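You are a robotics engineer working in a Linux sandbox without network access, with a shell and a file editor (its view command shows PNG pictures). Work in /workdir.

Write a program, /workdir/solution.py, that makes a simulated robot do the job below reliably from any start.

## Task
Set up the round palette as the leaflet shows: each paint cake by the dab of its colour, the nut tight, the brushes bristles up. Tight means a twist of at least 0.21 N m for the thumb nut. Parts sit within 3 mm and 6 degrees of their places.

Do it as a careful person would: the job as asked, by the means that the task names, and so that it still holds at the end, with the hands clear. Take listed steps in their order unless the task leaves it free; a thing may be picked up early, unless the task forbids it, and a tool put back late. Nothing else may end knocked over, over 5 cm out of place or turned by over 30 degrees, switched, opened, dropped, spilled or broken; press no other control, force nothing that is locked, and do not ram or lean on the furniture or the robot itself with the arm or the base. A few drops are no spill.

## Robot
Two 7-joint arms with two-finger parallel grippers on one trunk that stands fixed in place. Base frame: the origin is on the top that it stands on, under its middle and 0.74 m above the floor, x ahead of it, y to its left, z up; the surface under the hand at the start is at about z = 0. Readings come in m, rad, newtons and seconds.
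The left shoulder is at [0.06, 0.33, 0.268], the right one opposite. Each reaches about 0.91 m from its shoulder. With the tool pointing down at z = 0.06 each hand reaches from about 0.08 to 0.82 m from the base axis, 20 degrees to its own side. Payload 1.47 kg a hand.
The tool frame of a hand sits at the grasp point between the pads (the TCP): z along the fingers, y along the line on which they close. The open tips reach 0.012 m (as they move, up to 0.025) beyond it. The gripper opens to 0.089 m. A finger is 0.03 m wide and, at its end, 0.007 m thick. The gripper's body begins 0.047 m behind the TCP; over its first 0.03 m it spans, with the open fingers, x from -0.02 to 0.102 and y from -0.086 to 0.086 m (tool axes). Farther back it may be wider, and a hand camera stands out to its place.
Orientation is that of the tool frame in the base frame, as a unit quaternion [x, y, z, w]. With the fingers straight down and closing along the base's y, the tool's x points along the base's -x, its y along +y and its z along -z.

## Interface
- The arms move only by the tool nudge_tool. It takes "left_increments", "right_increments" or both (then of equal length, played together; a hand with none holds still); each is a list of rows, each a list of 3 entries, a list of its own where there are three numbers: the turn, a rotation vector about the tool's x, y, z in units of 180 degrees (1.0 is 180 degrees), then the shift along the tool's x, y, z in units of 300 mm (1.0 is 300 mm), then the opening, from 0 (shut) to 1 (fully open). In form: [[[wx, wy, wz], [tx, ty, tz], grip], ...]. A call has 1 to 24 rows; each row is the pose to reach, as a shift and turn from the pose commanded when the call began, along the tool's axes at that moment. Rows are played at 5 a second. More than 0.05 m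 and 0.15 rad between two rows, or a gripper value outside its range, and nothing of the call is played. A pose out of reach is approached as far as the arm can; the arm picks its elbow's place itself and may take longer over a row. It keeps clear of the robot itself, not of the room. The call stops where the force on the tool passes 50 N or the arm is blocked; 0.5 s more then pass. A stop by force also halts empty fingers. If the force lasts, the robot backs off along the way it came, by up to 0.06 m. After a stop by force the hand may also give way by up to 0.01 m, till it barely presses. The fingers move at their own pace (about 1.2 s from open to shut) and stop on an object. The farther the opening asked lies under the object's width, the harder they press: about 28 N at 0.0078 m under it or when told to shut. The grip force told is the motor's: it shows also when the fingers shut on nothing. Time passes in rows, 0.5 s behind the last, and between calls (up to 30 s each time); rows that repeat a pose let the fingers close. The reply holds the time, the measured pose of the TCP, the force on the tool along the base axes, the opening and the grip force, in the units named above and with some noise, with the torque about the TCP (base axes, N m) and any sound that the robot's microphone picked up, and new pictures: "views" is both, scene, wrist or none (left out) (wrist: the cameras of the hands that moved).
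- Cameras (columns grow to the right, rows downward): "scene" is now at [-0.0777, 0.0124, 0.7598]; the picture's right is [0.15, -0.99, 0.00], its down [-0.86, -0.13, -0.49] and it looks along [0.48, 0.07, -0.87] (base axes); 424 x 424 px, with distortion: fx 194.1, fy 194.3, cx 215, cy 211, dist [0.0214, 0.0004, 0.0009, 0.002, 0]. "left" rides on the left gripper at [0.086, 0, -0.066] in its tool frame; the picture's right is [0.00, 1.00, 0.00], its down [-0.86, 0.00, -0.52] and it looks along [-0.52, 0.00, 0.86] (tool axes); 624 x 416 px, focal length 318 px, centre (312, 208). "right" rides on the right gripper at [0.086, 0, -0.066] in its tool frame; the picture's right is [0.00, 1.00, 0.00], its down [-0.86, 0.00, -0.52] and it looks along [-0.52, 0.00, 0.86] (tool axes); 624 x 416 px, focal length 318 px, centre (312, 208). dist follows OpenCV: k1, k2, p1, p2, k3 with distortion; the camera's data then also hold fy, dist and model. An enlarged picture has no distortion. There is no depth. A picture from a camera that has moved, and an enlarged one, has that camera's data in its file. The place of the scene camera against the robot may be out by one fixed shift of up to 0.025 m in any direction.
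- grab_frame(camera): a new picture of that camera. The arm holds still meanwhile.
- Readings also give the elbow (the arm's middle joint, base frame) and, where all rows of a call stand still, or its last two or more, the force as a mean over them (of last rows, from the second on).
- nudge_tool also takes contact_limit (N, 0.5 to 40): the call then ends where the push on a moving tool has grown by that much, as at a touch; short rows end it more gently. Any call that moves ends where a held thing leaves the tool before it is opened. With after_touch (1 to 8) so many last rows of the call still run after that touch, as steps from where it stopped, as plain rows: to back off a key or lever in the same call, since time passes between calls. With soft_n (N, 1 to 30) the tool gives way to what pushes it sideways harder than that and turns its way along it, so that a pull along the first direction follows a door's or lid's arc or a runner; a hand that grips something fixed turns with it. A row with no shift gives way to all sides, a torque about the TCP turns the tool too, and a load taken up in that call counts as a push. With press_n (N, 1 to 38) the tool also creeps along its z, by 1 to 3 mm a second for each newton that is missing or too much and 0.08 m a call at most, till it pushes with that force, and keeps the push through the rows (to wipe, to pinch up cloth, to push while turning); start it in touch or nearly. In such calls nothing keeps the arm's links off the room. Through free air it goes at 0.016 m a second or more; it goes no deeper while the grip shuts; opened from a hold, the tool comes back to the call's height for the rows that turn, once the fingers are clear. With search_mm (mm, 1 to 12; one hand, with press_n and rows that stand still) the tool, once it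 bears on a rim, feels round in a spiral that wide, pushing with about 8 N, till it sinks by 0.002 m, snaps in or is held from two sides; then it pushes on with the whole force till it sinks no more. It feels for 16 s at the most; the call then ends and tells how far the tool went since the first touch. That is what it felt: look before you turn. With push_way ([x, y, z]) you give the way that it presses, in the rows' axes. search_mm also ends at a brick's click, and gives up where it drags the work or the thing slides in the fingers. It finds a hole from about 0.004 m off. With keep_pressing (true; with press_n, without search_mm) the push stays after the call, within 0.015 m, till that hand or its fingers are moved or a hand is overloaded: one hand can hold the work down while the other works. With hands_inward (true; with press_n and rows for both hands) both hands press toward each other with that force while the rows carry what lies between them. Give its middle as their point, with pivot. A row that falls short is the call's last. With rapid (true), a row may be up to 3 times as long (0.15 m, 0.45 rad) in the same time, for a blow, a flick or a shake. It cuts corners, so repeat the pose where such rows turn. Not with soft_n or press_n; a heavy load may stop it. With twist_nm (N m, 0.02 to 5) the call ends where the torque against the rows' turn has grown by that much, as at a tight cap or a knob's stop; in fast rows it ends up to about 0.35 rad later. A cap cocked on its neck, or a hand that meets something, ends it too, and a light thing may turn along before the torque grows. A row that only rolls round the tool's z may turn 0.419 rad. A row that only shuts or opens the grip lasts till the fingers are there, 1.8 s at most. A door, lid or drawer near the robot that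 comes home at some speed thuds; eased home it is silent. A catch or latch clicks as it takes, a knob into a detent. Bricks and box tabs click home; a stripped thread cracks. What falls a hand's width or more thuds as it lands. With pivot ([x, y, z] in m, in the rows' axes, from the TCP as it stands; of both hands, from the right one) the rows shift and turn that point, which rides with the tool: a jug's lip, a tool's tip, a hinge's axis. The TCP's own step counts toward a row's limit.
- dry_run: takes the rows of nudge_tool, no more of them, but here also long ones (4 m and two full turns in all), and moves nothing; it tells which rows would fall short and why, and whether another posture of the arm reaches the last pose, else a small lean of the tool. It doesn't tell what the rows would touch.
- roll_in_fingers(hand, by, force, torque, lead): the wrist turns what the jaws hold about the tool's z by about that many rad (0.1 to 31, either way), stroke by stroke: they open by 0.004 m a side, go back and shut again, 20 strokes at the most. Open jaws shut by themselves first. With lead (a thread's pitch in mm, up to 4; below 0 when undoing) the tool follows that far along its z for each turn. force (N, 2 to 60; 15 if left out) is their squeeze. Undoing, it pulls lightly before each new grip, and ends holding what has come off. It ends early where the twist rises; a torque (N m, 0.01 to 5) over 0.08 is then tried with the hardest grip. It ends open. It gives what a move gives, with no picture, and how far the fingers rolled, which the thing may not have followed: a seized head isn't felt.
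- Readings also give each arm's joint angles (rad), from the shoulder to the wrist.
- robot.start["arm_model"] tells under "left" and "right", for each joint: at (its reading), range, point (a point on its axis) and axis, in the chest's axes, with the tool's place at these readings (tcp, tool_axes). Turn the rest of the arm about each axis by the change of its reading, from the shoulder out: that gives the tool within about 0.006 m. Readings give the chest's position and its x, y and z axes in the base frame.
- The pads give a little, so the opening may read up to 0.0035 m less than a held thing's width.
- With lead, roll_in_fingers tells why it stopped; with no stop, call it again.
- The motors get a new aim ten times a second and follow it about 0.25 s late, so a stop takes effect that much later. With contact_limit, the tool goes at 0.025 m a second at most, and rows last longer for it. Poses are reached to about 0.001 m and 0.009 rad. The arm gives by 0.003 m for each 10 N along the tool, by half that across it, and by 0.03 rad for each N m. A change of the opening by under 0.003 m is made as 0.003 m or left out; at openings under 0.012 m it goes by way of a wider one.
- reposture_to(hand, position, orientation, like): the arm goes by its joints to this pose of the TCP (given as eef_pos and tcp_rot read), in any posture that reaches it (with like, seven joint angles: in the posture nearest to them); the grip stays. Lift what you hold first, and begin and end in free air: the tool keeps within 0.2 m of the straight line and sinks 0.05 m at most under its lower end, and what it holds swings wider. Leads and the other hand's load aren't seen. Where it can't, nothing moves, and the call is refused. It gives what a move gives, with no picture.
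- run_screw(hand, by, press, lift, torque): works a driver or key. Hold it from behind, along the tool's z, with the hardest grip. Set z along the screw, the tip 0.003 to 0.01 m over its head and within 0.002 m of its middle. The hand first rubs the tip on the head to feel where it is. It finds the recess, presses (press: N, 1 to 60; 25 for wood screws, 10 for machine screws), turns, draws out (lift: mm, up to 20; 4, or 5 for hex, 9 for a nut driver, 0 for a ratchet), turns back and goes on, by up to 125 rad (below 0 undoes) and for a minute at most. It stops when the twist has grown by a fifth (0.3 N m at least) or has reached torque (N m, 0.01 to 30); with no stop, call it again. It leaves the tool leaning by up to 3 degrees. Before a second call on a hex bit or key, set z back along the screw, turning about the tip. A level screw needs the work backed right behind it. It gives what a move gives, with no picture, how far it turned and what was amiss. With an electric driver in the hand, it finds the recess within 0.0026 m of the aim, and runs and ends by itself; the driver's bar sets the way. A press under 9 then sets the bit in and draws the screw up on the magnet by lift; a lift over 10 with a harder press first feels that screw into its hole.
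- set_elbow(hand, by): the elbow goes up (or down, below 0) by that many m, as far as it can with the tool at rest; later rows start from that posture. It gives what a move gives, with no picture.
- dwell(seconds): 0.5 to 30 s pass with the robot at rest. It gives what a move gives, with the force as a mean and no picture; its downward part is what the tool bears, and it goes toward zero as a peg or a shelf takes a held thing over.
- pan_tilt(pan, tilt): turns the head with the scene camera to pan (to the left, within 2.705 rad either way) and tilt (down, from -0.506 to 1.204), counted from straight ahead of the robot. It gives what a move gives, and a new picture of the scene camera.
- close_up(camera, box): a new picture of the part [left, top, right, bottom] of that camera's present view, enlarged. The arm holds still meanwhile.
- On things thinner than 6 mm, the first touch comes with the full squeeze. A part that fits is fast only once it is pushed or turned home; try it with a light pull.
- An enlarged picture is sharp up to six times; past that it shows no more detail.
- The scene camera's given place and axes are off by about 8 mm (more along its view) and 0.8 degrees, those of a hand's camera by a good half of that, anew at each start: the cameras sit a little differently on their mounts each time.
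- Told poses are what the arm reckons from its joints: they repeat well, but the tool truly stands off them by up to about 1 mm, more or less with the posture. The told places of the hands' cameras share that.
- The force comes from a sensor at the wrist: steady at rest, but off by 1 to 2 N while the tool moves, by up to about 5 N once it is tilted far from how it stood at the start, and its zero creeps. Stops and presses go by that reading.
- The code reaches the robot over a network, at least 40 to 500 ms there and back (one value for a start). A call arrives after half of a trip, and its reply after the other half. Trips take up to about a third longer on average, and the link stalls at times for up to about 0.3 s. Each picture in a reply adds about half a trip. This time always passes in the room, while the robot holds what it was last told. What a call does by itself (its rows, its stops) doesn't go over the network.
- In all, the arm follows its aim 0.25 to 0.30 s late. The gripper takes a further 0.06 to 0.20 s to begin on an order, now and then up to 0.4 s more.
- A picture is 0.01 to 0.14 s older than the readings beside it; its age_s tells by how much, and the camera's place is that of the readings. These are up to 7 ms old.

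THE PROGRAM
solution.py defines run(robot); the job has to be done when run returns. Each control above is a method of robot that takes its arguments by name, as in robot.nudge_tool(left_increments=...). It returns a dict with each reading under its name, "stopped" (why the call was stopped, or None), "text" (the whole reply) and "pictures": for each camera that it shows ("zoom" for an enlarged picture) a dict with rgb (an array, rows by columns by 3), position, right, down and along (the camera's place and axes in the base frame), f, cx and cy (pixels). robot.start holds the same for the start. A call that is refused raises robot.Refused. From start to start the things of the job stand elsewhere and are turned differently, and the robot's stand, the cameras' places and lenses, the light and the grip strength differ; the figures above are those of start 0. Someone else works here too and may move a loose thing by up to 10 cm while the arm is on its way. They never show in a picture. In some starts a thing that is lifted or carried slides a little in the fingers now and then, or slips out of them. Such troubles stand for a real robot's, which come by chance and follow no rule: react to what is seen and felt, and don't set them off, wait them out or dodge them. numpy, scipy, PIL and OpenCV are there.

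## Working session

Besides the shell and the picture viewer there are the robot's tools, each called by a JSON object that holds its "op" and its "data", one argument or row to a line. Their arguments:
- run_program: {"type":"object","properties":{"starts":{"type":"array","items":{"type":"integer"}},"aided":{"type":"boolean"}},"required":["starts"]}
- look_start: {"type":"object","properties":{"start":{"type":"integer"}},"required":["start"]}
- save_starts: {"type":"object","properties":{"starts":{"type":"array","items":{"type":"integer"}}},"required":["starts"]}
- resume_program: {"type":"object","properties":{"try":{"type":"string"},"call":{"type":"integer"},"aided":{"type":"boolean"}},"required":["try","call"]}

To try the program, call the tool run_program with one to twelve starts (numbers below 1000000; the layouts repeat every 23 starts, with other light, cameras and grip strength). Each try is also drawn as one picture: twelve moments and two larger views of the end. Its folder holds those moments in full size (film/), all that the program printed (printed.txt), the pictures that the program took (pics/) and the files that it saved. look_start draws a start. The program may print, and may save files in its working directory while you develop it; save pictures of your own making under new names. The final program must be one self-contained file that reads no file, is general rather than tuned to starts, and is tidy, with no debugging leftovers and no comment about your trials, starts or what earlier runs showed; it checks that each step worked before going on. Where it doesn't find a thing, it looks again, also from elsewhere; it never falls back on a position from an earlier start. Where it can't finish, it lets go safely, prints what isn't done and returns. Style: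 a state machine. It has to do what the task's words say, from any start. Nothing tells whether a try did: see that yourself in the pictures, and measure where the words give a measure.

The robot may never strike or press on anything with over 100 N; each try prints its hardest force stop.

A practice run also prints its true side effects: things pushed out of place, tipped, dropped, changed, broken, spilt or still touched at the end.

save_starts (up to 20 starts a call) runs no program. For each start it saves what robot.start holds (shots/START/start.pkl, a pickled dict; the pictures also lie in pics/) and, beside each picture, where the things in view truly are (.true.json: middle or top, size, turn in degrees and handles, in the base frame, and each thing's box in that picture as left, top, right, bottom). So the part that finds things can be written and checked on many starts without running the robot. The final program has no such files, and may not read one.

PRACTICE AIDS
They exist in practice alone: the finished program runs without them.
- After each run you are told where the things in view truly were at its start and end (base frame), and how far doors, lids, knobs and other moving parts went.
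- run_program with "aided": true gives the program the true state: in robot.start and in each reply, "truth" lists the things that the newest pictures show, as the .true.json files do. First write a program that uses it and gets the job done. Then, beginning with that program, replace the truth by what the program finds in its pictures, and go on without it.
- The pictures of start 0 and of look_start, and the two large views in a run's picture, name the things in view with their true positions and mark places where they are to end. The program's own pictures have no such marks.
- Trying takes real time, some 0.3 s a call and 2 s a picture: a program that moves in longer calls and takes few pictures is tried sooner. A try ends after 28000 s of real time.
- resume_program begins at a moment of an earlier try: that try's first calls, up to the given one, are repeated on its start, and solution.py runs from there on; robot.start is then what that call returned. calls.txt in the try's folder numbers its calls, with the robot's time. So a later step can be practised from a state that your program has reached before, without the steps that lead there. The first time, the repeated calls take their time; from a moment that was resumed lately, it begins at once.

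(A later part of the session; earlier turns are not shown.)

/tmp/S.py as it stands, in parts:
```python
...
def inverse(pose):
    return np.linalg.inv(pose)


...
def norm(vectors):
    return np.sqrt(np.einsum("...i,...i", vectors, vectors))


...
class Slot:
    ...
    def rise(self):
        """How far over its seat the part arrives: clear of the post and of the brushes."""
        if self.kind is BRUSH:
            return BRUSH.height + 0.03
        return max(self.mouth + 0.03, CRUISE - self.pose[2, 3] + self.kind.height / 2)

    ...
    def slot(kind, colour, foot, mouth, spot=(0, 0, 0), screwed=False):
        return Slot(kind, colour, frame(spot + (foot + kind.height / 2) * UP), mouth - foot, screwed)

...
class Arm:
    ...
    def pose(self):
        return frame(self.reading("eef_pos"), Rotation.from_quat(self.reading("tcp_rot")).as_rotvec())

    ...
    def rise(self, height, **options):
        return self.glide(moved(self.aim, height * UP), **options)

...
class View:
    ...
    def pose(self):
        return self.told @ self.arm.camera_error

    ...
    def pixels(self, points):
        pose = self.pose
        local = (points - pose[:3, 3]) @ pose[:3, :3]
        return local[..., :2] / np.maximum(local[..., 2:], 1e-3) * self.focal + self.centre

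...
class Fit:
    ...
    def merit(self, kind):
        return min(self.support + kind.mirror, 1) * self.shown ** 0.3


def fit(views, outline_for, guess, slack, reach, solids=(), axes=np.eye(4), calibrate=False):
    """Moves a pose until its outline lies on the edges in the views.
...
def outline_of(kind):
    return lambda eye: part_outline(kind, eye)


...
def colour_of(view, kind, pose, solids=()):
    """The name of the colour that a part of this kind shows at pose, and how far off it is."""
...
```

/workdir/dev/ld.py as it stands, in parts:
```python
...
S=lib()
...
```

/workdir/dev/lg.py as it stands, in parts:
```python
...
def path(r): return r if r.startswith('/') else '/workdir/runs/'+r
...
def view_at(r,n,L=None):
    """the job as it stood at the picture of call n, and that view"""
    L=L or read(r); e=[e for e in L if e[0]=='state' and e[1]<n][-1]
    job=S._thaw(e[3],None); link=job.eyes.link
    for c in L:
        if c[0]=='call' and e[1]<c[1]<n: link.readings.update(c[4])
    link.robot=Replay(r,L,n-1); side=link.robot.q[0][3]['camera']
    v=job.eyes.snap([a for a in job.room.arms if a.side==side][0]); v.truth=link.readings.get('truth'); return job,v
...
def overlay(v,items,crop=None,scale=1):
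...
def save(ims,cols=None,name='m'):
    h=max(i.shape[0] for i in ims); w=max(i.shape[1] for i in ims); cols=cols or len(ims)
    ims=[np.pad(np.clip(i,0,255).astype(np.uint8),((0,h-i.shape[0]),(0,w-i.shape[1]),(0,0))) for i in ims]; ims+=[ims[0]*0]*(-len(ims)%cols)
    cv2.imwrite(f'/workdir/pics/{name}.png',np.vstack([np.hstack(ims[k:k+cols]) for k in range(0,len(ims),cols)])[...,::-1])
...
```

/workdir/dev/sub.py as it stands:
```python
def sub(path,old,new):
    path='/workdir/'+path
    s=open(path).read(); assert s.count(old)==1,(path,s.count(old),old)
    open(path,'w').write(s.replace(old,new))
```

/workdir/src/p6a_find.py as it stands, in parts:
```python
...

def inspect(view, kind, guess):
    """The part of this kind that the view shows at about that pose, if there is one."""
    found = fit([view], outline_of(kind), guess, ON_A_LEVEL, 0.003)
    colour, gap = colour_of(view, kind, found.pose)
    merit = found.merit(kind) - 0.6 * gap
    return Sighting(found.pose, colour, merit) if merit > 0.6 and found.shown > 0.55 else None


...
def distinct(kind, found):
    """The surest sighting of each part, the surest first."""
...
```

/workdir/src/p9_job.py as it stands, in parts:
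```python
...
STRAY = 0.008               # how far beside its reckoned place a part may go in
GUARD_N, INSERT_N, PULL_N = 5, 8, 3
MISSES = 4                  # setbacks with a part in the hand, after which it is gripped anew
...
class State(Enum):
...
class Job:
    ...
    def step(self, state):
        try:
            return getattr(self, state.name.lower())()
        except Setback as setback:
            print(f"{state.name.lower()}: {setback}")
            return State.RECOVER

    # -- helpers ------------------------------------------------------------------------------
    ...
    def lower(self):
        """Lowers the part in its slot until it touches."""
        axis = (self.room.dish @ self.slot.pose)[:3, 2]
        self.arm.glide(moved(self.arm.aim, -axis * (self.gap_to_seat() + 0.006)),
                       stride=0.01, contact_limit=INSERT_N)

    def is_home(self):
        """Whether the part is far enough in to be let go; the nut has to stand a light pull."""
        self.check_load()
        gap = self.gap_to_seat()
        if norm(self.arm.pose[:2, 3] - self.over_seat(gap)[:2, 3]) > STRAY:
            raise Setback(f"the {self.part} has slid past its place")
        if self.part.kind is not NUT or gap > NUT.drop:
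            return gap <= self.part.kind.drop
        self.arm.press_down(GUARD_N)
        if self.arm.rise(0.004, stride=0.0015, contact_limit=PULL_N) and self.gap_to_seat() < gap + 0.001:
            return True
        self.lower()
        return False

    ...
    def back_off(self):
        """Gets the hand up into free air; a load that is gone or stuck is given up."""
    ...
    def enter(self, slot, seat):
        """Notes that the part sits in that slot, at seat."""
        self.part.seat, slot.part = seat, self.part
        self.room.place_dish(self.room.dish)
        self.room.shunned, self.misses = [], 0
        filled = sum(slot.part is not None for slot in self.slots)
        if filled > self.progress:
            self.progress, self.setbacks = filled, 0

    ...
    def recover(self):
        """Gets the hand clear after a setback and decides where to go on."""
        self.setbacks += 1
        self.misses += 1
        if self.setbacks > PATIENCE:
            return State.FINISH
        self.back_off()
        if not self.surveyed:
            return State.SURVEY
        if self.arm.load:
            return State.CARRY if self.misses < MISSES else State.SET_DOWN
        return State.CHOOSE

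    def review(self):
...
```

```bash
cd /workdir; cat src/p6b_seek.py src/p7_eyes.py src/p8_grip.py; cat dev/hook.py dev/build.sh
```

```text
# ---------------------------------------------------------------------------------------------
# Finding a part that may lie any way up
# ---------------------------------------------------------------------------------------------

HINT_LEVEL, HINT_CELL = 0.015, 0.003
# How a nut comes to rest: on its boss, on its top, on its rim, or on both rim and boss.
NUT_LIES = np.array([np.eye(4), OVERTURNED, *(yawed(bearing) @ frame(turn=(0, tilt, 0))
                                              for tilt in (np.pi / 2, 0.96) for bearing in round_trip(12))])


def redraw(view, colour, known, alike):
    """The view with 1 where it shows that colour and -1 where it does not.

    It has 0 where a known solid may be in the way, or where the colour is that of an alike one.
    Steel may mirror the dish, so for steel white counts as 0 too.
    """
    smooth = cv2.blur(view.image, (3, 3))

    def gap(names, shading):
        return np.min([colour_gap(smooth, name, shading) for name in names], 0)

    def free_of(solids):
        pixels = np.stack(np.meshgrid(*(np.arange(1.5, size, 4) for size in view.size)), -1)
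        return cv2.resize(view.shows(view.on_level(pixels, 0), solids).astype(np.float32), view.size)

    looks = set(looks_of(colour)) - {"bore"}
    coloured = (gap(looks, 0.3) < 0.33) & (gap(looks, 0.05) < gap(("mat", "white"), 0.05))
    mirrored = (colour == "steel") & (gap(["white"], 0.3) < 0.1)
    redrawn = copy(view)
    redrawn.image = cv2.GaussianBlur(np.where(coloured, free_of(alike), -free_of(known) * ~mirrored), (0, 0), 1.2)
    return redrawn


def patches(redrawn, kind):
    """The middles of the patches in a redrawn view that may be a part of this kind, best first."""
    points, values = redrawn.plan(redrawn.middle, 1.3 * redrawn.eye[2], HINT_LEVEL, HINT_CELL)
    size = 0.6 * max(kind.radius, 0.012) / HINT_CELL
    near, around = (ndimage.gaussian_filter(np.maximum(values, 0), spread) for spread in (size, 3 * size))
    contrast = near - 1.3 * around
    peaks = (contrast > 0.12) & (contrast == ndimage.maximum_filter(contrast, int(4 * size)))
    return points[peaks][np.argsort(-contrast[peaks])]


def coverage(redrawn_views, kind, poses):
    """For each pose: the area of right less that of wrong colour that a part covers, and their sum.

    The areas are told in mean silhouettes. A pose that sinks into the table is marked down.
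    """
    spots, normals = skin_of(kind)
    shares = normals * 2 / norm(normals).sum() / len(redrawn_views)
    spots, shares = apply(poses, spots), shares @ np.swapaxes(poses[:, :3, :3], 1, 2)
    values = np.hstack([np.abs(np.sum(shares * unit(view.eye - spots), -1)) * view.colours(spots)
                        for view in redrawn_views])
    foot = poses[:, 2, 3] - poses[:, 2, 2] * kind.height / 2
    sunk = np.maximum(-np.minimum(spots[..., 2].min(1), foot) - 0.001, 0)
    return values.sum(1) - 100 * sunk, np.abs(values).sum(1)


def covering_poses(redrawn_views, kind, hint):
    """The poses in which a part best covers the patch that the first view shows at hint."""
    chance = np.random.default_rng(0)
    spots, first = skin_of(kind)[0], redrawn_views[0]
    middle = frame(np.mean(kind.span) * UP)
    anchors = [first.on_level(first.pixels(hint), level) for level in 0.11 * chance.random(3000) ** 2]
    poses = (frame(anchors, Rotation.random(len(anchors), chance).as_rotvec())
             @ frame(-chance.choice(spots, len(anchors))))
    poses = poses[np.argsort(-coverage(redrawn_views, kind, poses)[0])[:24]]
    lever = np.ptp(spots, axis=0).max() / 2
    for spread in np.geomspace(0.006, 0.0007, 14):
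        shifts, turns = chance.normal(0, spread, (2, 24, 3)) * (np.arange(24) > 0)[:, None]
        trials = poses[:, None] @ middle @ frame(shifts, turns / lever) @ inverse(middle)
        scores = coverage(redrawn_views, kind, trials.reshape(-1, 4, 4))[0].reshape(len(poses), -1)
        poses = trials[np.arange(len(poses)), scores.argmax(1)]
    return poses[np.argsort(-scores.max(1))]


def locate(views, redrawn_views, part, hint, solids):
    """The likeliest sighting of a part at the patch that the first of the views shows at hint."""
    kind = part.kind
    middle = frame(np.mean(kind.span) * UP)
    poses = covering_poses(redrawn_views, kind, hint)[:16:2]
    if kind is NUT:
        poses = frame((poses[0] @ middle)[:3, 3]) @ NUT_LIES @ inverse(middle)
    elif not kind.reversible:
        poses = np.concatenate([poses, poses @ middle @ OVERTURNED @ inverse(middle)])
    for kept in (4, 1):
        fits = [fit(views, outline_of(kind), pose, ANY_WAY, 0.003, solids) for pose in poses]
        poses = np.array([each.pose for each in fits])
        balance, area = coverage(redrawn_views, kind, poses)
        merits = np.array([each.merit(kind) for each in fits]) * np.clip(1.8 * balance / (area + 0.25), 0, 1)
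        # The plain top of a nut fits its underside as well, so the underside is given the edge.
        best = np.argsort(0.03 * (kind is NUT) * poses[:, 2, 2] - merits)[:kept]
        poses = poses[best]
    return Sighting(poses[0], part.colour, merits[best[0]])


# ---------------------------------------------------------------------------------------------
# Looking
# ---------------------------------------------------------------------------------------------

IN_HAND = (0.004, 0.0007, 0.004, 0.01, 0.12, 0.02)      # slack between the pads, in tool axes
IN_HAND_UNTURNED = (0.004, 0.0007, 0.004, 0.01, 0.003, 0.02)
SLIDES = [frame((x, 0, z), (0, turn, 0)) for turn in (0, 0.2, -0.2)
          for x in (0, 0.006, -0.006) for z in (0, 0.006, -0.004)]
CALIBRATION_VIEWS = ((0.42, LOOKING_DOWN), (0.24, LOOKING_DOWN), (0.22, 0.15), (0.26, 0.9), (0.22, -0.15))


class Eyes:
    """Takes the hand cameras to where they see what is asked for, and keeps the room up to date."""

    def __init__(self, link, room):
        self.link, self.room = link, room

    def snap(self, arm):
        picture = self.link.call("grab_frame", camera=arm.side)["pictures"][arm.side]
        body = [arm.column, arm.shape(arm.joints[None])[1][0], self.room.other(arm).balls(), MAST]
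        return View(arm, picture, np.vstack(body))

    def look_at(self, arm, target, distance, pitch=LOOKING_DOWN, earlier=(), sides=()):
        """A view of target from about that distance and pitch, unlike the earlier views.

        If sides are given, the camera should stand in one of these directions from the target.
        """
        self.room.make_way_for(arm)
        yaws, pitches, scales = (grid.ravel() for grid in np.meshgrid(
            round_trip(10), np.array([-0.45, -0.15, 0.15, LOOKING_DOWN, 0.9]), np.array([1, 1.35])))
        poses = yawed(yaws) @ FINGERS_DOWN @ frame(turn=np.outer(pitches, [0, 1, 0]))
        sights = apply(poses @ CAMERA_MOUNT, np.array([[0, -0.15 * distance, distance]]))[:, 0]
        eyes = (poses @ CAMERA_MOUNT)[:, :3, 3]
        poses = moved(poses, target - eyes - (sights - eyes) * scales[:, None])
        eyes = (poses @ CAMERA_MOUNT)[:, :3, 3]
        costs = 1.5 * np.abs(pitches - pitch) + 2 * (scales - 1)
        if len(sides):
            costs += 6 * (1 - (unit(eyes - target) @ np.transpose(sides)).max(1))
        for view in earlier:
            costs += 2 * np.maximum(1 - norm(turn_of(inverse(view.tool) @ poses)) / 1.6, 0)
        blockers = np.vstack([arm.column, self.room.other(arm).balls(), MAST]) + [0, 0, 0, 0.015]
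        sightlines = target + np.linspace(0.15, 1, 30)[:, None, None] * (eyes - target)
        solids = [solid for solid in self.room.uprights() if solid not in UNSURVEYED]
        costs += 3 * shadowed(target, eyes, blockers) + 3 * (nearest(solids, sightlines).min(0) < 0.008)
        self.room.travel_to_any(arm, poses, costs)
        return self.snap(arm)

    def screens(self, view, without=None):
        """What may hide something from the view, besides the robot."""
        arm = view.arm
        load = [solid_of(arm.load.kind, view.tool @ arm.hold)] if arm.load else []
        return self.room.uprights(without) + self.room.wells() + load

    # -- the table and the dish ---------------------------------------------------------------

    def spot_dish(self, views):
        """Places the dish where the latest view that shows it has it. Returns whether one does."""
        pose = next((pose for pose in map(find_dish, reversed(views)) if pose is not None), None)
        if pose is not None:
            self.room.place_dish(pose)
        return pose is not None

    def chart(self, views):
        """Charts the mat and the fixtures behind it. Returns the map of the table."""
        room = self.room
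        points, seen, bare = chart_mat(views, room.dish[:3, 3] * [1, 0, 0])
        room.fixtures = backdrop(points, bare, room.dish)
        room.mat = cv2.convexHull(points[bare][:, :2].astype(np.float32))
        return points, seen, bare

    def calibrate(self, arm):
        """Fits the camera's error on its mount to views of the dish. Returns the widest of them."""
        room = self.room
        for _ in range(3):
            arm.camera_error, views = np.eye(4), []
            for distance, pitch in CALIBRATION_VIEWS:
                views.append(self.look_at(arm, room.dish[:3, 3] + DISH_FLOOR * UP, distance, pitch, views))
            if self.spot_dish(views):
                found = fit(views, dish_rim, room.dish, UNTURNED, 0.03, calibrate=True)
                for reach in (0.008, 0.003):
                    found = fit(views, dish_outline, found.pose, ON_A_LEVEL, reach, calibrate=True)
                if found.support > 0.7:
                    room.place_dish(levelled(found.pose, 0))
                    return views[0]
        raise Setback(f"the {arm.side} camera's views of the dish do not agree")

    def sight_dish(self, view):
        """The dish's pose by a view, if that shows it about where it stood."""
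        solids = self.screens(view)
        found = fit([view], dish_outline, self.room.dish, ON_A_LEVEL, 0.004, solids)
        dabs = apply(found.pose, SPOKES * DAB_RING + DAB_LEVEL * UP)
        gaps = np.array([colour_gap(colour, name) for colour, name in zip(view.colours(dabs), DAB_ORDER)])
        gaps = gaps[view.shows(dabs, solids)]
        if len(gaps) < 2 or np.median(gaps) > 0.3 or found.support < 0.6:
            return None
        return levelled(found.pose, 0)

    def follow_dish(self, view):
        """Corrects the dish's pose by a view. Returns whether that shows it where it stood."""
        pose = self.sight_dish(view)
        if pose is not None:
            self.room.place_dish(pose)
        return pose is not None

    def register(self, view):
        """Shifts a view so that it has the dish where the room has. Returns whether it shows it."""
        pose = self.sight_dish(view)
        if pose is not None:
            view.told = moved(view.told, self.room.dish[:3, 3] - pose[:3, 3])
        return pose is not None

    def view_dish(self, arm, pitch=LOOKING_DOWN, earlier=(), sides=()):
        """A view of the dish, by which its pose is corrected; it is sought if it has moved."""
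        views = list(earlier)
        for distance in (0.27, 0.42, 0.42):
            view = self.look_at(arm, self.room.dish[:3, 3] + 0.04 * UP, distance, pitch, views, sides)
            if self.follow_dish(view) or self.spot_dish([view]) and self.follow_dish(view):
                return view
            views.append(view)
        raise Setback("the dish is not to be seen")

    def seat_of(self, view, part, slot):
        """The part's pose in the dish's frame if the view shows it in that slot, else None."""
        kind, dish, solids = slot.kind, self.room.dish, self.room.solids(part)
        found = fit([view], outline_of(kind), dish @ slot.pose,
                    IN_A_HOLE if kind is BRUSH else ON_A_LEVEL, 0.003, solids)
        seat = inverse(dish) @ found.pose
        seated = (found.support + kind.mirror > 0.6 and found.shown > 0.3 and slot.holds(seat)
                  and (kind is SLEEVE or colour_of(view, kind, found.pose, solids)[0] == slot.colour))
        return seat if seated else None

    # -- the load -----------------------------------------------------------------------------

    def measure_hold(self, view, side_view=None):
        """Finds how the load sits in the fingers, from the hand's own view and one from aside."""
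        arm, kind, best = view.arm, view.arm.load.kind, None
        views = [view.between_fingers()] + ([side_view] if side_view else [])
        slack = IN_HAND_UNTURNED if kind is BRUSH and not side_view else IN_HAND
        for slide in SLIDES:
            found = fit(views, outline_of(kind), view.tool @ slide @ arm.hold, slack, 0.003, axes=view.tool)
            if best is None or found.support > best.support + 0.06:
                best = found
            if best.support > 0.82:
                break
        if best.support + kind.mirror < 0.6:
            raise Setback(f"the {arm.load} is not to be made out in the fingers")
        arm.hold = inverse(view.tool) @ best.pose

    def view_from_aside(self, arm):
        """A view of the load's lower end by the other hand, if that can get there."""
        held = arm.pose @ arm.hold
        target = held[:3, 3] - held[:3, 2] * arm.load.kind.height / 2
        try:
            view = self.look_at(self.room.other(arm), target, 0.25, -0.15,
                                sides=np.outer([1, -1], arm.pose[:3, 1]))
        except NoWay:
            view = None
        self.room.make_way_for(arm)
        return view

    # -- the loose parts ----------------------------------------------------------------------

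    def recall(self, views, part):
        """What is left of a part's last sighting after these views."""
        if not part.merit:
            return None
        filling = balls_of(part.kind, part.pose)[:, :3]
        clear = [view for view in views if view.shows(filling, self.room.uprights(part)).mean() > 0.9]
        if not clear:
            return Sighting(part.pose, part.colour, min(part.merit, 0.8))
        again = distinct(part.kind, [inspect(view, part.kind, part.pose) for view in clear])
        return next((sighting for sighting in again if sighting.colour == part.colour), None)

    def notice(self, views, reach, centre=None):
        """Updates the loose parts by what the views show near centre, or near their middles.

        An upset part is left to seek, save a sleeve that stands: that shows too little colour.
        """
        room = self.room
        for kind in KINDS:
            loose = [part for part in room.loose() if part.kind is kind]
            upset = {part.colour for part in loose if part.upset and kind is not SLEEVE}
            rests = [part.rest for part in room.parts if part.rest and kind is not BRUSH]
            found = distinct(kind, [
                sighting for view in views if loose
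                for sighting in sightings(view, kind, view.middle if centre is None else centre, reach)
                if room.is_on_mat(sighting.pose[:3, 3]) and nearest(rests, sighting.pose[:3, 3]) > 0])
            for colour in dict.fromkeys(part.colour for part in loose):
                alike = [part for part in loose if part.colour == colour]
                recalled = [self.recall(views, part) for part in alike]
                if colour in upset:
                    for part, sighting in zip(alike, recalled):
                        room.note(part, sighting)
                else:
                    pool = [sighting for sighting in found if sighting.colour == colour] + recalled
                    for part, sighting in allotment(alike, distinct(kind, pool)[:len(alike)]):
                        room.note(part, sighting)

    def seek(self, view, part, tried):
        """Looks closely at the patches of a lost part's colour in a view, until it is found.

        tried lists the places that have been looked at in vain.
        """
        room = self.room
        known, alike = room.uprights(), room.look_alikes(part.colour)
        wide = redraw(view, part.colour, known, alike)
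        hints = [hint for hint in patches(wide, part.kind) if room.mat_margin(hint) > -0.02
                 and all(norm(hint - place) > 0.02 for place in tried)][:6]
        guesses = [locate([view], [wide], part, hint, known) for hint in hints]
        for guess in distinct(part.kind, [guess for guess in guesses if guess.merit > 0.45])[:3]:
            hint, close = hints[guesses.index(guess)], []
            tried.append(hint)
            middle = view.on_level(view.pixels(guess.pose[:3, 3]), HINT_LEVEL)
            for _ in range(3):
                close.append(self.look_at(view.arm, middle, 0.2, 0.15, close))
            redrawn = [redraw(each, part.colour, known, alike) for each in close]
            found = locate([view, *close], [wide, *redrawn], part, hint, known)
            if found.merit > 0.65:
                part.upset = True
                room.note(part, found)
                return


def allotment(parts, found):
    """Pairs each of these like parts with the sighting that is nearest to it, or with None."""
    gaps = [[1.0 if part.pose is None else norm(part.pose[:3, 3] - sighting.pose[:3, 3])
             for sighting in found] for part in parts]
    chosen = dict(zip(*linear_sum_assignment(np.reshape(gaps, (len(parts), len(found))))))
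    return [(part, found[chosen[row]] if row in chosen else None) for row, part in enumerate(parts)]



# ---------------------------------------------------------------------------------------------
# Choosing a grip
# ---------------------------------------------------------------------------------------------

FINGER_PLAY, RELEASE_PLAY, SQUEEZE = 0.014, 0.009, 0.010


def hold_for(kind, grip):
    """The pose of a part in the frame of the tool that grips it so."""
    tool = FINGERS_DOWN @ frame(turn=(0, grip.pitch, 0))
    across = np.copysign(grip.depth - FINGER_HALF_WIDTH * np.cos(grip.pitch), grip.pitch)
    level = grip.level - kind.height / 2 + FINGER_HALF_WIDTH * np.sin(abs(grip.pitch))
    return inverse(moved(tool, np.array([across, 0, level]) - fingertip(2 * kind.radius) * tool[:3, 2]))


def fitting_holds(kind):
    """The holds in which a part can be put into its slot, with their costs; cheapest first."""
    return [(grip.cost, hold_for(kind, grip)) for grip in sorted(kind.grips, key=lambda grip: grip.cost)]


def spare_holds(kind):
    """Holds from all round, with their costs, for a part that has to be turned or freed first."""
    tip, middle = fingertip(2 * kind.radius), np.mean(kind.span)
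    levels = np.linspace(-0.06, 0.04, 6) if kind is BRUSH else [middle]
    holds = [(0.01 / depth + 100 * abs(aside) + 20 * abs(level),
              frame((aside, 0, tip - depth), (0, pitch, 0)) @ frame(-level * UP))
             for pitch in round_trip(16 if kind is BRUSH else 32) for level in levels
             for depth in (0.008, 0.004) for aside in ((0,) if kind is BRUSH else (0, 0.009, -0.009))]
    return sorted(holds, key=lambda pair: pair[0])


def spins(kind, either_way_up=False):
    """Turns that leave a part as it is."""
    turns = yawed(round_trip(4 if kind.square else 18))
    return np.concatenate([turns, turns @ OVERTURNED]) if either_way_up and kind.reversible else turns


def lift_for(kind, pose):
    """How far a part at pose has to rise before it may be carried."""
    balls = balls_of(kind, pose)
    return max(CRUISE - (balls[:, 2] - balls[:, 3]).min(), 0.04)


def pick_ways(room, part, arm, hold):
    """The ways to take a part from where it lies, so that it sits in the fingers at hold."""
    kind, pose = part.kind, part.pose
    if abs(pose[2, 2]) < 0.995 and not kind.square:
        pose = matched(kind, pose, lying(0, bearing_of(pose)))
    tools = pose @ spins(kind, True) @ inverse(hold)
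    skew = 0.45 if kind.square or abs(pose[2, 2]) > 0.75 else 0.1
    tools = tools[(np.abs(tools[:, 2, 1]) < skew) & (tools[:, 2, 2] < -0.5)]
    return room.descents(arm, tools, lift_for(kind, pose), 2 * kind.radius + FINGER_PLAY, part)


def place_ways(room, part, slot, arm, hold):
    """The ways to bring a part that sits in the fingers at hold to its slot."""
    tools = room.dish @ slot.pose @ spins(part.kind, True) @ inverse(hold)
    return room.descents(arm, tools[tools[:, 2, 2] < 0], slot.rise, 2 * part.kind.radius + RELEASE_PLAY, part)


def lay_ways(room, part, arm, hold):
    """The ways to lay a part that sits in the fingers at hold on a free spot, upright if it can be."""
    kind, spots = part.kind, room.free_spots(arm, part)
    opening = 2 * kind.radius + RELEASE_PLAY
    choices = [(0, 0.008, resting(kind)[::3])] if kind is not BRUSH else []
    choices += [(5, 0.02, lying(kind.radius, round_trip(6)))] if not kind.square else []
    for cost, longest_fall, poses in choices:
        tools = (poses[:, None] @ spins(kind, True) @ inverse(hold)).reshape(-1, 4, 4)
        fingers = carried(tools, finger_balls(opening))
        falls = np.maximum((fingers[..., 3] - fingers[..., 2]).max(1), 0)
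        usable = (np.abs(tools[:, 2, 1]) < 0.1) & (tools[:, 2, 2] < -0.45) & (falls < longest_fall)
        if usable.any():
            tools = moved(tools[usable], spots[:, None] + falls[usable, None] * UP).reshape(-1, 4, 4)
            ways = room.descents(arm, tools, CRUISE, opening, part)
            for way in ways:
                way.cost += cost + 300 * falls[usable].min()
            if ways:
                return ways
    return []


def choose_grip(room, part, holds, ways_on, habit):
    """The best (arm, hold, ways to pick) for which ways_on(arm, hold) knows how to go on, or None."""
    best, best_cost = None, np.inf
    for hold_cost, hold in holds:
        for arm in room.arms:
            cost = hold_cost + 0.3 * (arm is not habit)
            picks = pick_ways(room, part, arm, hold) if cost < best_cost else []
            onward = ways_on(arm, hold) if picks and cost + picks[0].cost < best_cost else []
            if onward and cost + picks[0].cost + onward[0].cost < best_cost:
                best, best_cost = (arm, hold, picks), cost + picks[0].cost + onward[0].cost
    return best




# ---- development hooks (not part of the final program)
import pickle as _pk, time as _tm, os as _os
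_OPT = dict(resume=None, stop_after=None)
try: _OPT.update(eval(open('/workdir/dev/opt.txt').read()))
except FileNotFoundError: pass
class _Rec:
    def __init__(s, robot):
        s.r = robot; s.start = robot.start; s.Refused = robot.Refused; s.n = 0; s.f = open('log.pkl', 'wb'); s.t = robot.start.get('time_s', 0)
        s.put('start', s.slim(robot.start))
    def slim(s, r):
        r = dict(r)
        if r.get('pictures'): r['pictures'] = {k: {**v, 'rgb': None} for k, v in r['pictures'].items()}
        return r
    def put(s, *a): _pk.dump(a, s.f); s.f.flush()
    def __getattr__(s, name):
        def call(**kw):
            s.n += 1
            try: r = getattr(s.r, name)(**kw)
            except s.r.Refused as e:
                s.put('refused', s.n, name, kw, str(e)); raise
            s.t = r.get('time_s', s.t)
            s.put('call', s.n, name, kw, s.slim(r)); return r
        return call
def _freeze(job):
    link = job.eyes.link; robot = link.robot; pics = link.readings.pop('pictures', None); link.robot = None
    class P(_pk.Pickler):
        def persistent_id(s, o):
            if isinstance(o, Kind): return ('kind', KINDS.index(o))
            if isinstance(o, Solid) and o in UNSURVEYED: return ('uns', UNSURVEYED.index(o))
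            if isinstance(o, type) and globals().get(o.__name__) is o and o.__module__ == __name__: return ('cls', o.__name__)
    import io; b = io.BytesIO(); P(b).dump(job); link.robot = robot
    return b.getvalue()
def _thaw(data, robot):
    import io
    class U(_pk.Unpickler):
        def persistent_load(s, p): return KINDS[p[1]] if p[0] == 'kind' else UNSURVEYED[p[1]] if p[0] == 'uns' else globals()[p[1]]
    job = U(io.BytesIO(data)).load(); job.eyes.link.robot = robot
    for a in job.room.arms: a.__dict__.setdefault('mount_shifts', []); a.column = COLUMN + [*a.shoulder[:2], 0, 0]
    return job
def _read(path):
    out = []
    with open(path + '/log.pkl', 'rb') as f:
        try:
            while True: out.append(_pk.load(f))
        except EOFError: return out
def run(robot):
    rec = _Rec(robot); state = State.SURVEY
    if _OPT['resume']:
        path, n = _OPT['resume']
        e = [e for e in _read(path) if e[0] == 'state' and e[1] == n][0]
        job = _thaw(e[3], rec); state = State[e[2]]; rec.n = n
    else: job = Job(rec)
    t0 = _tm.time()
    while state is not State.DONE:
        rec.put('state', rec.n, state.name, _freeze(job), str(job.slot), rec.t, _tm.time() - t0)
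        if _OPT['stop_after'] is not None and sum(s.part is not None for s in job.slots) >= _OPT['stop_after'] and job.surveyed: break
        if job.setbacks >= _OPT.get('setbacks', 5): print('DEV STOP'); break
        state = job.step(state)
    print('calls', rec.n, 'sim', round(rec.t), 'real', round(_tm.time() - t0), 'cpu', round(_tm.process_time()))
if _OPT.get('drops'):
    _grasp = Job.grasp; _seen = []; _plan = []
    def _dropping(self):
        if not _plan:
            g = np.random.default_rng(int(abs(self.room.dish[0, 3]) * 1e7))
            _plan.extend([-1, *g.choice(12, _OPT['drops'][0], replace=False)])
            for n, p in zip((12 + 2 * g.integers(2), 13, 15, 17 + g.integers(4)), _OPT['drops'][1:]):
                if g.random() < p: _plan.append(n)
        out = _grasp(self); n = self.slots.index(self.slot)
        if n in _plan and n not in _seen:
            _seen.append(n); arm = self.arm; g = arm.grip
            arm.set_opening(2 * self.part.kind.radius + 0.006); arm.set_opening(g)
            print('DROP', self.part); self.check_load()
        return out
    Job.grasp = _dropping
#!/bin/bash
# concatenates the parts (and optional extra files) into solution.py
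cd /workdir; cat src/p*.py "$@" > solution.py
```

```bash
cd /workdir; ls runs | tail -15; python3 dev/lg.py runs/027_*80* 455 484 2>&1 | cut -c1-260; cat dev/lg.py
```

```text
025_start56
025_start57
026_start52
027_start69
027_start70
027_start71
027_start72
027_start73
027_start74
027_start75
027_start76
027_start77
027_start78
027_start79
027_start80
Traceback (most recent call last):
  File "/workdir/dev/lg.py", line 72, in <module>
    if __name__=='__main__': show(sys.argv[1],*map(int,sys.argv[2:]))
                             ~~~~^^^^^^^^^^^^^^^^^^^^^^^^^^^^^^^^^^^^
  File "/workdir/dev/lg.py", line 44, in show
    for e in read(r):
             ~~~~^^^
  File "/workdir/dev/lg.py", line 9, in read
    def read(r): return S._read(path(r))
                        ~~~~~~~^^^^^^^^^
  File "<string>", line 44, in _read
FileNotFoundError: [Errno 2] No such file or directory: '/workdir/runs/runs/027_start80/log.pkl'
# log tools: python3 dev/lg.py RUN [from [to]]
import sys; sys.path[:0]=['/workdir/dev']
from ld import *
import re
exec(open('/workdir/dev/hook.py').read().split('def run(robot)')[0],S.__dict__)
def path(r): return r if r.startswith('/') else '/workdir/runs/'+r
import functools
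@functools.cache
def read(r): return S._read(path(r))
import functools
@functools.cache
def picfiles(r):
    ns=[e[1] for e in read(r) if e[0]=='call' and e[2]=='grab_frame']
    fs=sorted(glob.glob(path(r)+'/pics/*.png'),key=lambda f:int(f.split('/')[-1].split('_')[0]))
    return dict(zip(ns,fs[len(fs)-len(ns):]))
def withpics(r,n,rep):
    rep=dict(rep)
    if rep.get('pictures'):
        rep['pictures']={k:{**v,'rgb':cv2.imread(picfiles(r)[n])[...,::-1]} for k,v in rep['pictures'].items()}
    return rep
class Replay:
    class Refused(Exception): pass
    def __init__(s,r,L,n):
        s.r=r; s.q=[e for e in L if e[0] in('call','refused') and e[1]>n]; s.start=L[0][1]
    def __getattr__(s,name):
        def call(**kw):
            e=s.q.pop(0); assert e[2]==name,(e[1],e[2],name)
            s.n=e[1]
            if e[0]=='refused': raise s.Refused(e[4])
            return withpics(s.r,e[1],e[4])
        return call
def job_at(r,n,L=None,name=None):
    L=L or read(r); e=[e for e in L if e[0]=='state' and e[1]<=n and name in(None,e[2])][-1]
    return S._thaw(e[3],Replay(r,L,e[1])),S.State[e[2]]
def view_at(r,n,L=None):
    """the job as it stood at the picture of call n, and that view"""
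    L=L or read(r); e=[e for e in L if e[0]=='state' and e[1]<n][-1]
    job=S._thaw(e[3],None); link=job.eyes.link
    for c in L:
        if c[0]=='call' and e[1]<c[1]<n: link.readings.update(c[4])
    link.robot=Replay(r,L,n-1); side=link.robot.q[0][3]['camera']
    v=job.eyes.snap([a for a in job.room.arms if a.side==side][0]); v.truth=link.readings.get('truth'); return job,v
def show(r,a=0,b=10**9):
    for e in read(r):
        if e[0]=='start' or not a<=e[1]<=b: continue
        if e[0]=='state': print(f'-- {e[2]} {e[4]} t={e[5]:.0f}')
        elif e[0]=='refused': print(e[1],e[2],'REFUSED',e[4][:150])
        else:
            kw,rep=e[3],e[4]; h=kw.get('hand') or kw.get('camera') or ('left' if 'left_increments' in kw else 'right')
            if e[2]=='grab_frame': print(e[1],'pic',h); continue
            rows=kw.get(h+'_increments'); o={k:(np.round(v,3).tolist()) for k,v in kw.items() if k not in('hand','position','orientation','like',h+'_increments')}
            print(e[1],e[2][:5],h[0],f'{len(rows)}r g{rows[-1][2]*88.8:.1f}' if rows else '',o or '',np.round(np.array(rep[h+'_eef_pos'])*1000,1).tolist(),'F',rep[h+'_wrist_force'],'w',rep[h+'_width'],rep[h+'_gripper_force'],re.sub(r'\(.*?hand\)','',rep['stopped'] or '')[:70])
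def overlay(v,items,crop=None,scale=1):
    im=np.clip(v.image,0,255).astype(np.uint8)
    x0,y0,x1,y1=crop or (0,0,*v.size); im=cv2.resize(im[y0:y1,x0:x1],None,fx=scale,fy=scale,interpolation=cv2.INTER_CUBIC)
    for outline,pose,solids in items:
        t=S.trace(v,outline,pose,0,solids)
        if t:
            for p,s,e in zip(v.pixels(S.apply(pose,t.points)),t.sharp,abs(t.misfit(pose))):
                q=(p-[x0,y0]+.5)*scale-.5; cv2.circle(im,tuple(map(int,q.round())),1,(0,255,0) if s and e<1.2 else (255,0,0) if s else (0,0,255),-1)
    return im

def setbacks(r):
    """(first call, last call, state, slot) of the states that ended in a setback"""
    st=[e for e in read(r) if e[0]=='state']
    return [(a[1]+1,b[1],a[2],a[4]) for a,b in zip(st,st[1:]) if b[2]=='RECOVER']
def pics_in(r,a,b): return [e[1] for e in read(r) if e[0]=='call' and e[2]=='grab_frame' and a<=e[1]<=b]
def save(ims,cols=None,name='m'):
    h=max(i.shape[0] for i in ims); w=max(i.shape[1] for i in ims); cols=cols or len(ims)
    ims=[np.pad(np.clip(i,0,255).astype(np.uint8),((0,h-i.shape[0]),(0,w-i.shape[1]),(0,0))) for i in ims]; ims+=[ims[0]*0]*(-len(ims)%cols)
    cv2.imwrite(f'/workdir/pics/{name}.png',np.vstack([np.hstack(ims[k:k+cols]) for k in range(0,len(ims),cols)])[...,::-1])
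if __name__=='__main__': show(sys.argv[1],*map(int,sys.argv[2:]))
```

```bash
cd /workdir; python3 dev/lg.py 027_start80 440 490 2>&1 | cut -c1-260; cat runs/027_start80/printed.txt | head -40
```

```text
440 repos r   [549.8, -491.8, 141.5] F [1.0, 0.4, -1.4] w 0.0407 0.1 
441 pic right
442 nudge r 2r g41.0  [550.4, -492.6, 76.4] F [1.0, 0.4, -1.2] w 0.0407 0.0 
-- GRASP thumb nut t=736
443 pic right
-- RECOVER thumb nut t=736
444 nudge r 4r g41.0 {'contact_limit': 16} [549.7, -491.4, 139.6] F [0.9, 0.9, -1.2] w 0.0407 0.1 
-- CHOOSE thumb nut t=740
-- SEARCH thumb nut t=740
445 nudge r 1r g12.0  [549.7, -491.5, 139.5] F [0.9, 1.0, -1.1] w 0.0115 0.1 
446 repos r   [521.4, -517.5, 199.4] F [1.0, 0.7, -1.6] w 0.0115 0.1 
447 repos r   [493.5, -544.7, 259.2] F [0.8, 0.2, -1.1] w 0.0115 0.1 
448 pic right
449 repos r   [558.4, -513.2, 132.6] F [1.1, 0.3, -1.1] w 0.0115 0.0 
450 pic right
451 repos r   [456.2, -461.7, 132.4] F [0.8, -0.2, -1.2] w 0.0115 0.2 
452 repos r   [544.7, -474.4, 132.9] F [0.8, -0.3, -0.7] w 0.0115 0.0 
453 pic right
454 repos r   [551.9, -484.7, 244.4] F [0.4, -0.4, -1.0] w 0.0115 0.0 
455 repos r   [558.3, -495.2, 135.4] F [0.5, -0.3, -0.7] w 0.0115 0.1 
456 pic right
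-- CHOOSE thumb nut t=760
-- APPROACH thumb nut t=760
457 nudge r 1r g41.0  [558.2, -495.1, 135.7] F [0.4, -0.2, -0.8] w 0.0407 0.1 
458 repos r   [457.4, -460.8, 249.6] F [0.8, 0.7, -1.5] w 0.0407 0.0 
459 repos r   [550.0, -491.9, 141.2] F [0.9, 0.9, -1.3] w 0.0407 0.0 
460 pic right
461 nudge r 2r g41.0  [550.1, -492.2, 76.6] F [0.9, 0.6, -1.6] w 0.0407 0.1 
-- GRASP thumb nut t=774
462 pic right
463 nudge r 2r g41.0 {'contact_limit': 5} [550.1, -491.7, 26.1] F [1.2, 0.7, -1.5] w 0.0407 0.2 
464 nudge r 1r g17.0  [550.1, -491.3, 26.5] F [1.2, 1.1, -0.8] w 0.0281 27.7 
465 nudge r 6r g17.0  [549.9, -491.3, 141.9] F [1.1, 0.7, -2.0] w 0.0281 27.9 
-- CARRY thumb nut t=780
466 repos r   [550.5, -490.8, 342.2] F [1.1, 1.0, -2.3] w 0.0281 27.6 
467 repos r   [348.6, -220.0, 162.0] F [0.9, -0.4, -1.8] w 0.0281 28.0 
-- ALIGN thumb nut t=785
468 pic right
469 nudge r 1r g17.0 {'contact_limit': 8} [347.9, -220.1, 143.5] F [0.9, -0.4, -1.9] w 0.0281 28.1 
470 pic right
-- INSERT thumb nut t=787
471 nudge r 1r g17.0 {'contact_limit': 8} [348.3, -220.2, 136.6] F [0.7, -0.4, -1.7] w 0.0281 27.8 
472 nudge r 2r g17.0 {'contact_limit': 8} [348.3, -220.2, 133.8] F [0.3, -0.4, -0.5] w 0.0281 27.7 stopped in row 2 : the force on the tool changed by as much as was ask
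473 nudge r 2r g17.0 {'press_n': 8, 'push_way': [0.009, 0.009, 1.0], 'search_mm': 4} [350.4, -219.7, 130.0] F [0.5, -0.3, -1.0] w 0.0281 27.6 stopped in row 2 : it sank and bears again, or is held from two sides;
474 nudge r 2r g17.0 {'press_n': 5, 'push_way': [-0.007, 0.008, 1.0]} [350.4, -219.7, 130.0] F [-4.5, -1.9, 8.8] w 0.0281 27.5 
475 nudge r 3r g17.0 {'contact_limit': 3} [350.4, -219.7, 130.0] F [0.6, 0.1, -1.0] w 0.0281 28.0 
476 nudge r 1r g17.0 {'contact_limit': 8} [350.4, -219.7, 130.0] F [0.8, 0.2, -0.8] w 0.0281 27.4 stopped in row 1 : the force on the tool changed by as much as was ask
-- RECOVER thumb nut t=802
477 nudge r 4r g17.0 {'contact_limit': 8} [350.2, -219.8, 129.9] F [-0.1, -0.2, -0.8] w 0.0281 27.8 stopped in row 2 : the force on the tool changed by as much as was ask
478 nudge r 1r g36.0  [350.3, -219.8, 130.0] F [0.8, 0.1, -1.0] w 0.0364 0.0 
479 nudge r 1r g36.0 {'contact_limit': 16} [350.1, -220.0, 150.6] F [0.7, -0.2, -1.4] w 0.0367 0.0 
-- CHOOSE thumb nut t=806
-- SEARCH thumb nut t=806
480 nudge r 1r g12.0  [350.0, -220.0, 150.3] F [0.7, -0.2, -1.4] w 0.0115 0.0 
481 repos r   [379.3, -130.4, 258.7] F [0.8, 0.0, -1.0] w 0.0115 0.1 
482 pic right
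483 repos r   [229.6, -551.2, 133.0] F [0.6, -0.1, -1.4] w 0.0115 0.0 
484 pic right
485 repos r   [258.3, -560.1, 132.9] F [0.9, 0.1, -1.2] w 0.0115 0.0 
486 pic right
487 repos r   [253.1, -544.3, 135.6] F [0.8, 0.0, -1.5] w 0.0115 0.0 
488 pic right
489 repos r   [240.1, -527.3, 132.7] F [0.9, 0.0, -0.9] w 0.0115 0.1 
490 pic right
DROP beige paint cake
grasp: the beige paint cake has left the fingers
DROP brush plate
grasp: the brush plate has left the fingers
DROP spacer sleeve
grasp: the spacer sleeve has left the fingers
DROP thumb nut
grasp: the thumb nut has left the fingers
grasp: the thumb nut is not where it was
insert: the thumb nut stopped 1.0 mm over its seat
search: the thumb nut is not to be found
search: the thumb nut is not to be found
search: the thumb nut is not to be found
search: the thumb nut is not to be found
search: the thumb nut is not to be found
search: the thumb nut is not to be found
search: the thumb nut is not to be found
DEV STOP
calls 1392 sim 2878 real 4106 cpu 796
```

```bash
cd /workdir; cat > /tmp/a.py <<'E'
import sys; sys.path[:0]=['/workdir/dev']
from lg import *
ims=[]
for r,n in (('027_start80',443),('027_start80',462),('027_start79',458),('027_start80',482)):
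    job,v=view_at(r,n); p=job.part
    f=S.fit([v],S.outline_of(p.kind),p.pose,S.ON_A_LEVEL,0.003)
    print(r,n,p,p.merit,p.upset,'sup',f.support,f.shown,f.merit(p.kind),S.colour_of(v,p.kind,f.pose),np.round(p.pose[:3,2],2))
    c=v.pixels(p.pose[:3,3]).astype(int); c=np.clip(c,80,v.size-80)
    ims.append(overlay(v,[(S.outline_of(p.kind),f.pose,())],(c[0]-80,c[1]-80,c[0]+80,c[1]+80),3))
save(ims,2)
E
python3 /tmp/a.py; for s in 69 70 71; do python3 dev/lg.py 027_start$s | grep -A9 'INSERT thumb' | cut -c1-200; done
```

```text
027_start80 443 thumb nut 0.716886128998302 True sup 0.6621621621621622 1.0 0.6621621621621622 ('brass', np.float64(0.11061252107625599)) [-0.83 -0.09  0.55]
027_start80 462 thumb nut 0.8258686830168871 True sup 0.8108108108108109 1.0 0.8108108108108109 ('brass', np.float64(0.10077549020636288)) [-0.83 -0.07  0.55]
027_start79 458 thumb nut 0.8965111509675295 True sup 0.6116504854368932 1.0 0.6116504854368932 ('brass', np.float64(0.020720713643064288)) [-1.   -0.01  0.01]
027_start80 482 thumb nut 0.0 True sup 0.959731543624161 1.0 0.959731543624161 ('brass', np.float64(0.07831131933611565)) [-0.01 -0.01  1.  ]
-- INSERT thumb nut t=797
472 nudge r 1r g17.0 {'contact_limit': 8} [386.1, 33.4, 136.7] F [-1.5, 0.1, 0.0] w 0.0281 25.6 
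473 nudge r 2r g17.0 {'contact_limit': 8} [386.8, 33.8, 133.0] F [-1.4, 0.1, 0.0] w 0.0281 25.7 stopped in row 2 : the force on the tool changed by as much as was ask
474 nudge r 2r g17.0 {'press_n': 8, 'push_way': [0.02, -0.001, 1.0], 'search_mm': 4} [388.3, 34.5, 128.5] F [-1.2, 0.2, 0.7] w 0.0277 25.5 stopped in row 2 : it sank and bears again, or is held from t
475 nudge r 2r g17.0 {'press_n': 5, 'push_way': [0.005, 0.003, 1.0]} [388.3, 34.5, 128.5] F [-2.8, -1.4, 4.6] w 0.0277 25.9 
476 nudge r 3r g17.0 {'contact_limit': 3} [388.3, 34.5, 128.5] F [-1.5, 0.1, 0.2] w 0.0277 25.6 stopped in row 3 : the force on the tool changed by as much as was ask
-- RELEASE thumb nut t=812
477 nudge r 1r g36.0  [388.3, 34.6, 128.5] F [-1.4, 0.1, 0.5] w 0.0367 0.0 
478 nudge r 2r g36.0  [386.3, 33.1, 161.2] F [-1.2, 0.2, 0.2] w 0.0367 0.1 
-- VERIFY thumb nut t=814
-- INSERT thumb nut t=691
446 nudge r 1r g17.0 {'contact_limit': 8} [319.5, 83.0, 136.1] F [-0.3, 0.1, -0.8] w 0.0275 22.9 
447 nudge r 2r g17.0 {'contact_limit': 8} [320.3, 84.3, 129.9] F [1.8, 1.4, -0.1] w 0.0275 22.9 stopped in row 2 : the force on the tool changed by as much as was ask
448 nudge r 2r g17.0 {'press_n': 5, 'push_way': [0.039, -0.002, 0.999]} [320.3, 84.3, 129.9] F [0.9, 1.0, 4.7] w 0.0275 23.3 
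449 nudge r 3r g17.0 {'contact_limit': 3} [320.3, 84.3, 129.9] F [1.9, 1.6, -0.6] w 0.0275 22.7 stopped in row 3 : the force on the tool changed by as much as was ask
-- RELEASE thumb nut t=696
450 nudge r 1r g36.0  [319.6, 83.0, 129.9] F [-0.3, 0.1, -0.1] w 0.0364 0.0 
451 nudge r 2r g36.0  [318.1, 81.8, 161.1] F [-0.2, 0.3, 0.0] w 0.0364 0.1 
-- VERIFY thumb nut t=698
452 pic right
-- INSERT thumb nut t=657
432 nudge r 1r g17.0 {'contact_limit': 8} [360.4, 83.5, 129.3] F [0.7, 0.2, -0.5] w 0.0275 27.0 
433 nudge r 2r g17.0 {'contact_limit': 8} [360.2, 83.1, 123.8] F [0.2, -0.3, 0.7] w 0.0275 26.7 stopped in row 2 : the force on the tool changed by as much as was ask
434 nudge r 2r g17.0 {'press_n': 5, 'push_way': [0.744, 0.006, 0.669]} [360.2, 83.2, 123.8] F [-0.3, -1.1, 4.9] w 0.0275 27.0 
435 nudge r 3r g17.0 {'contact_limit': 3} [360.1, 83.2, 125.2] F [0.4, 0.1, -0.7] w 0.0275 26.6 
436 nudge r 1r g17.0 {'contact_limit': 8} [360.1, 83.1, 123.4] F [0.3, -0.2, 0.6] w 0.0275 26.8 stopped in row 1 : the force on the tool changed by as much as was ask
437 nudge r 2r g17.0 {'press_n': 8, 'push_way': [0.745, 0.008, 0.667], 'search_mm': 4} [366.5, 84.4, 120.6] F [0.3, 0.3, 0.6] w 0.0275 26.8 stopped in row 2 : it sank and bears again, or is held from 
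438 nudge r 2r g17.0 {'press_n': 5, 'push_way': [0.746, 0.015, 0.665]} [366.5, 84.4, 120.6] F [-0.3, -0.9, 4.8] w 0.0275 26.7 
439 nudge r 3r g17.0 {'contact_limit': 3} [366.5, 84.4, 120.6] F [0.7, 0.4, -0.6] w 0.0275 27.3 stopped in row 3 : the force on the tool changed by as much as was ask
-- RELEASE thumb nut t=680
```

View /workdir/pics/m.png

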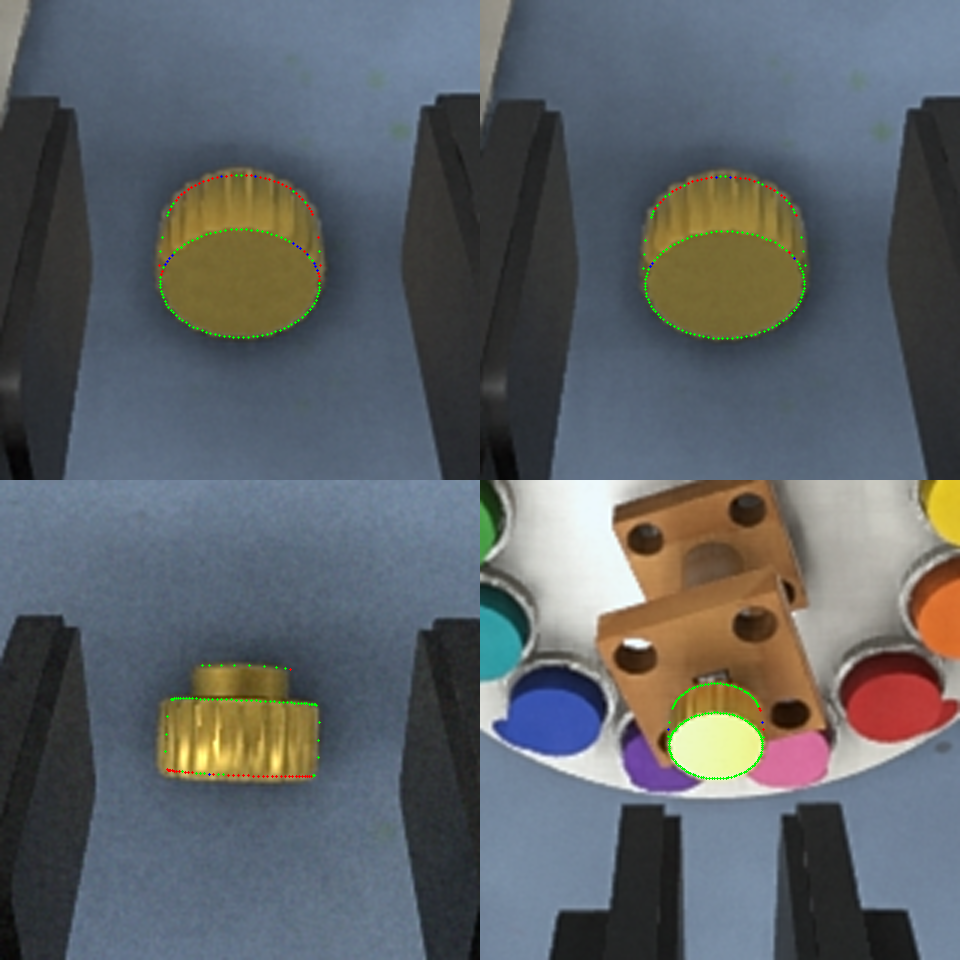

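```bash
cd /workdir; cat > /tmp/e.py <<'E'
import sys; sys.path[:0]=['/workdir/dev']
from sub import sub
sub('src/p9_job.py','self.arm.rise(0.004, stride=0.0015, contact_limit=PULL_N) and','self.arm.rise(0.007, stride=0.0015, contact_limit=PULL_N) and')
sub('src/p9_job.py','''        self.part.seat, slot.part = seat, self.part
''','''        self.part.seat, self.part.merit, slot.part = seat, 1.0, self.part
''')
sub('src/p9_job.py','''        self.back_off()
        if not self.surveyed:
            return State.SURVEY
        if self.arm.load:
            return State.CARRY if self.misses < MISSES else State.SET_DOWN
        return State.CHOOSE
''','''        loaded = self.arm.load is not None
        self.back_off()
        if not self.surveyed:
            return State.SURVEY
        if self.arm.load:
            return State.CARRY if self.misses < MISSES else State.SET_DOWN
        if loaded and norm((inverse(self.room.dish @ self.slot.pose) @ self.part.pose)[:2, 3]) < STRAY:
            return State.VERIFY
        return State.CHOOSE
''')
sub('src/p9_job.py','''        except Setback as setback:
            print(f"{state.name.lower()}: {setback}")
            return State.RECOVER
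''','''        except (Setback, ValueError, IndexError) as trouble:    # the last two: a picture made no sense
            print(f"{state.name.lower()}: {trouble}")
            return State.DONE if state is State.FINISH else State.RECOVER
''')
sub('src/p6a_find.py','''def inspect(view, kind, guess):''','''def inspect(view, kind, guess, least=0.6):''')
sub('src/p6a_find.py','''if merit > 0.6 and found.shown''','''if merit > least and found.shown''')
sub('src/p7_eyes.py','''        again = distinct(part.kind, [inspect(view, part.kind, part.pose) for view in clear])
''','''        least = 0.5 if part.upset else 0.6
        again = distinct(part.kind, [inspect(view, part.kind, part.pose, least) for view in clear])
''')
E
python3 /tmp/e.py; cat dev/sub.py; cat dev/ends.py
```

```text
def sub(path,old,new):
    path='/workdir/'+path
    s=open(path).read(); assert s.count(old)==1,(path,s.count(old),old)
    open(path,'w').write(s.replace(old,new))
# montage of the last picture of each run:  ends.py RUNPREFIX
import sys; sys.path[:0]=['/workdir/dev']
from lg import *
ims=[]
for d in sorted(glob.glob(f'/workdir/runs/{sys.argv[1]}_*'),key=lambda d:int(d.split('start')[1])):
    fs=sorted(glob.glob(d+'/pics/*.png'),key=lambda f:int(f.split('/')[-1].split('_')[0]))
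    im=cv2.imread(fs[-int(sys.argv[2]) if len(sys.argv)>2 else -1])[:360,112:512,::-1].copy()
    cv2.putText(im,d.split('start')[1],(5,25),0,.8,(255,255,0),2); ims.append(im)
save(ims,4)
```

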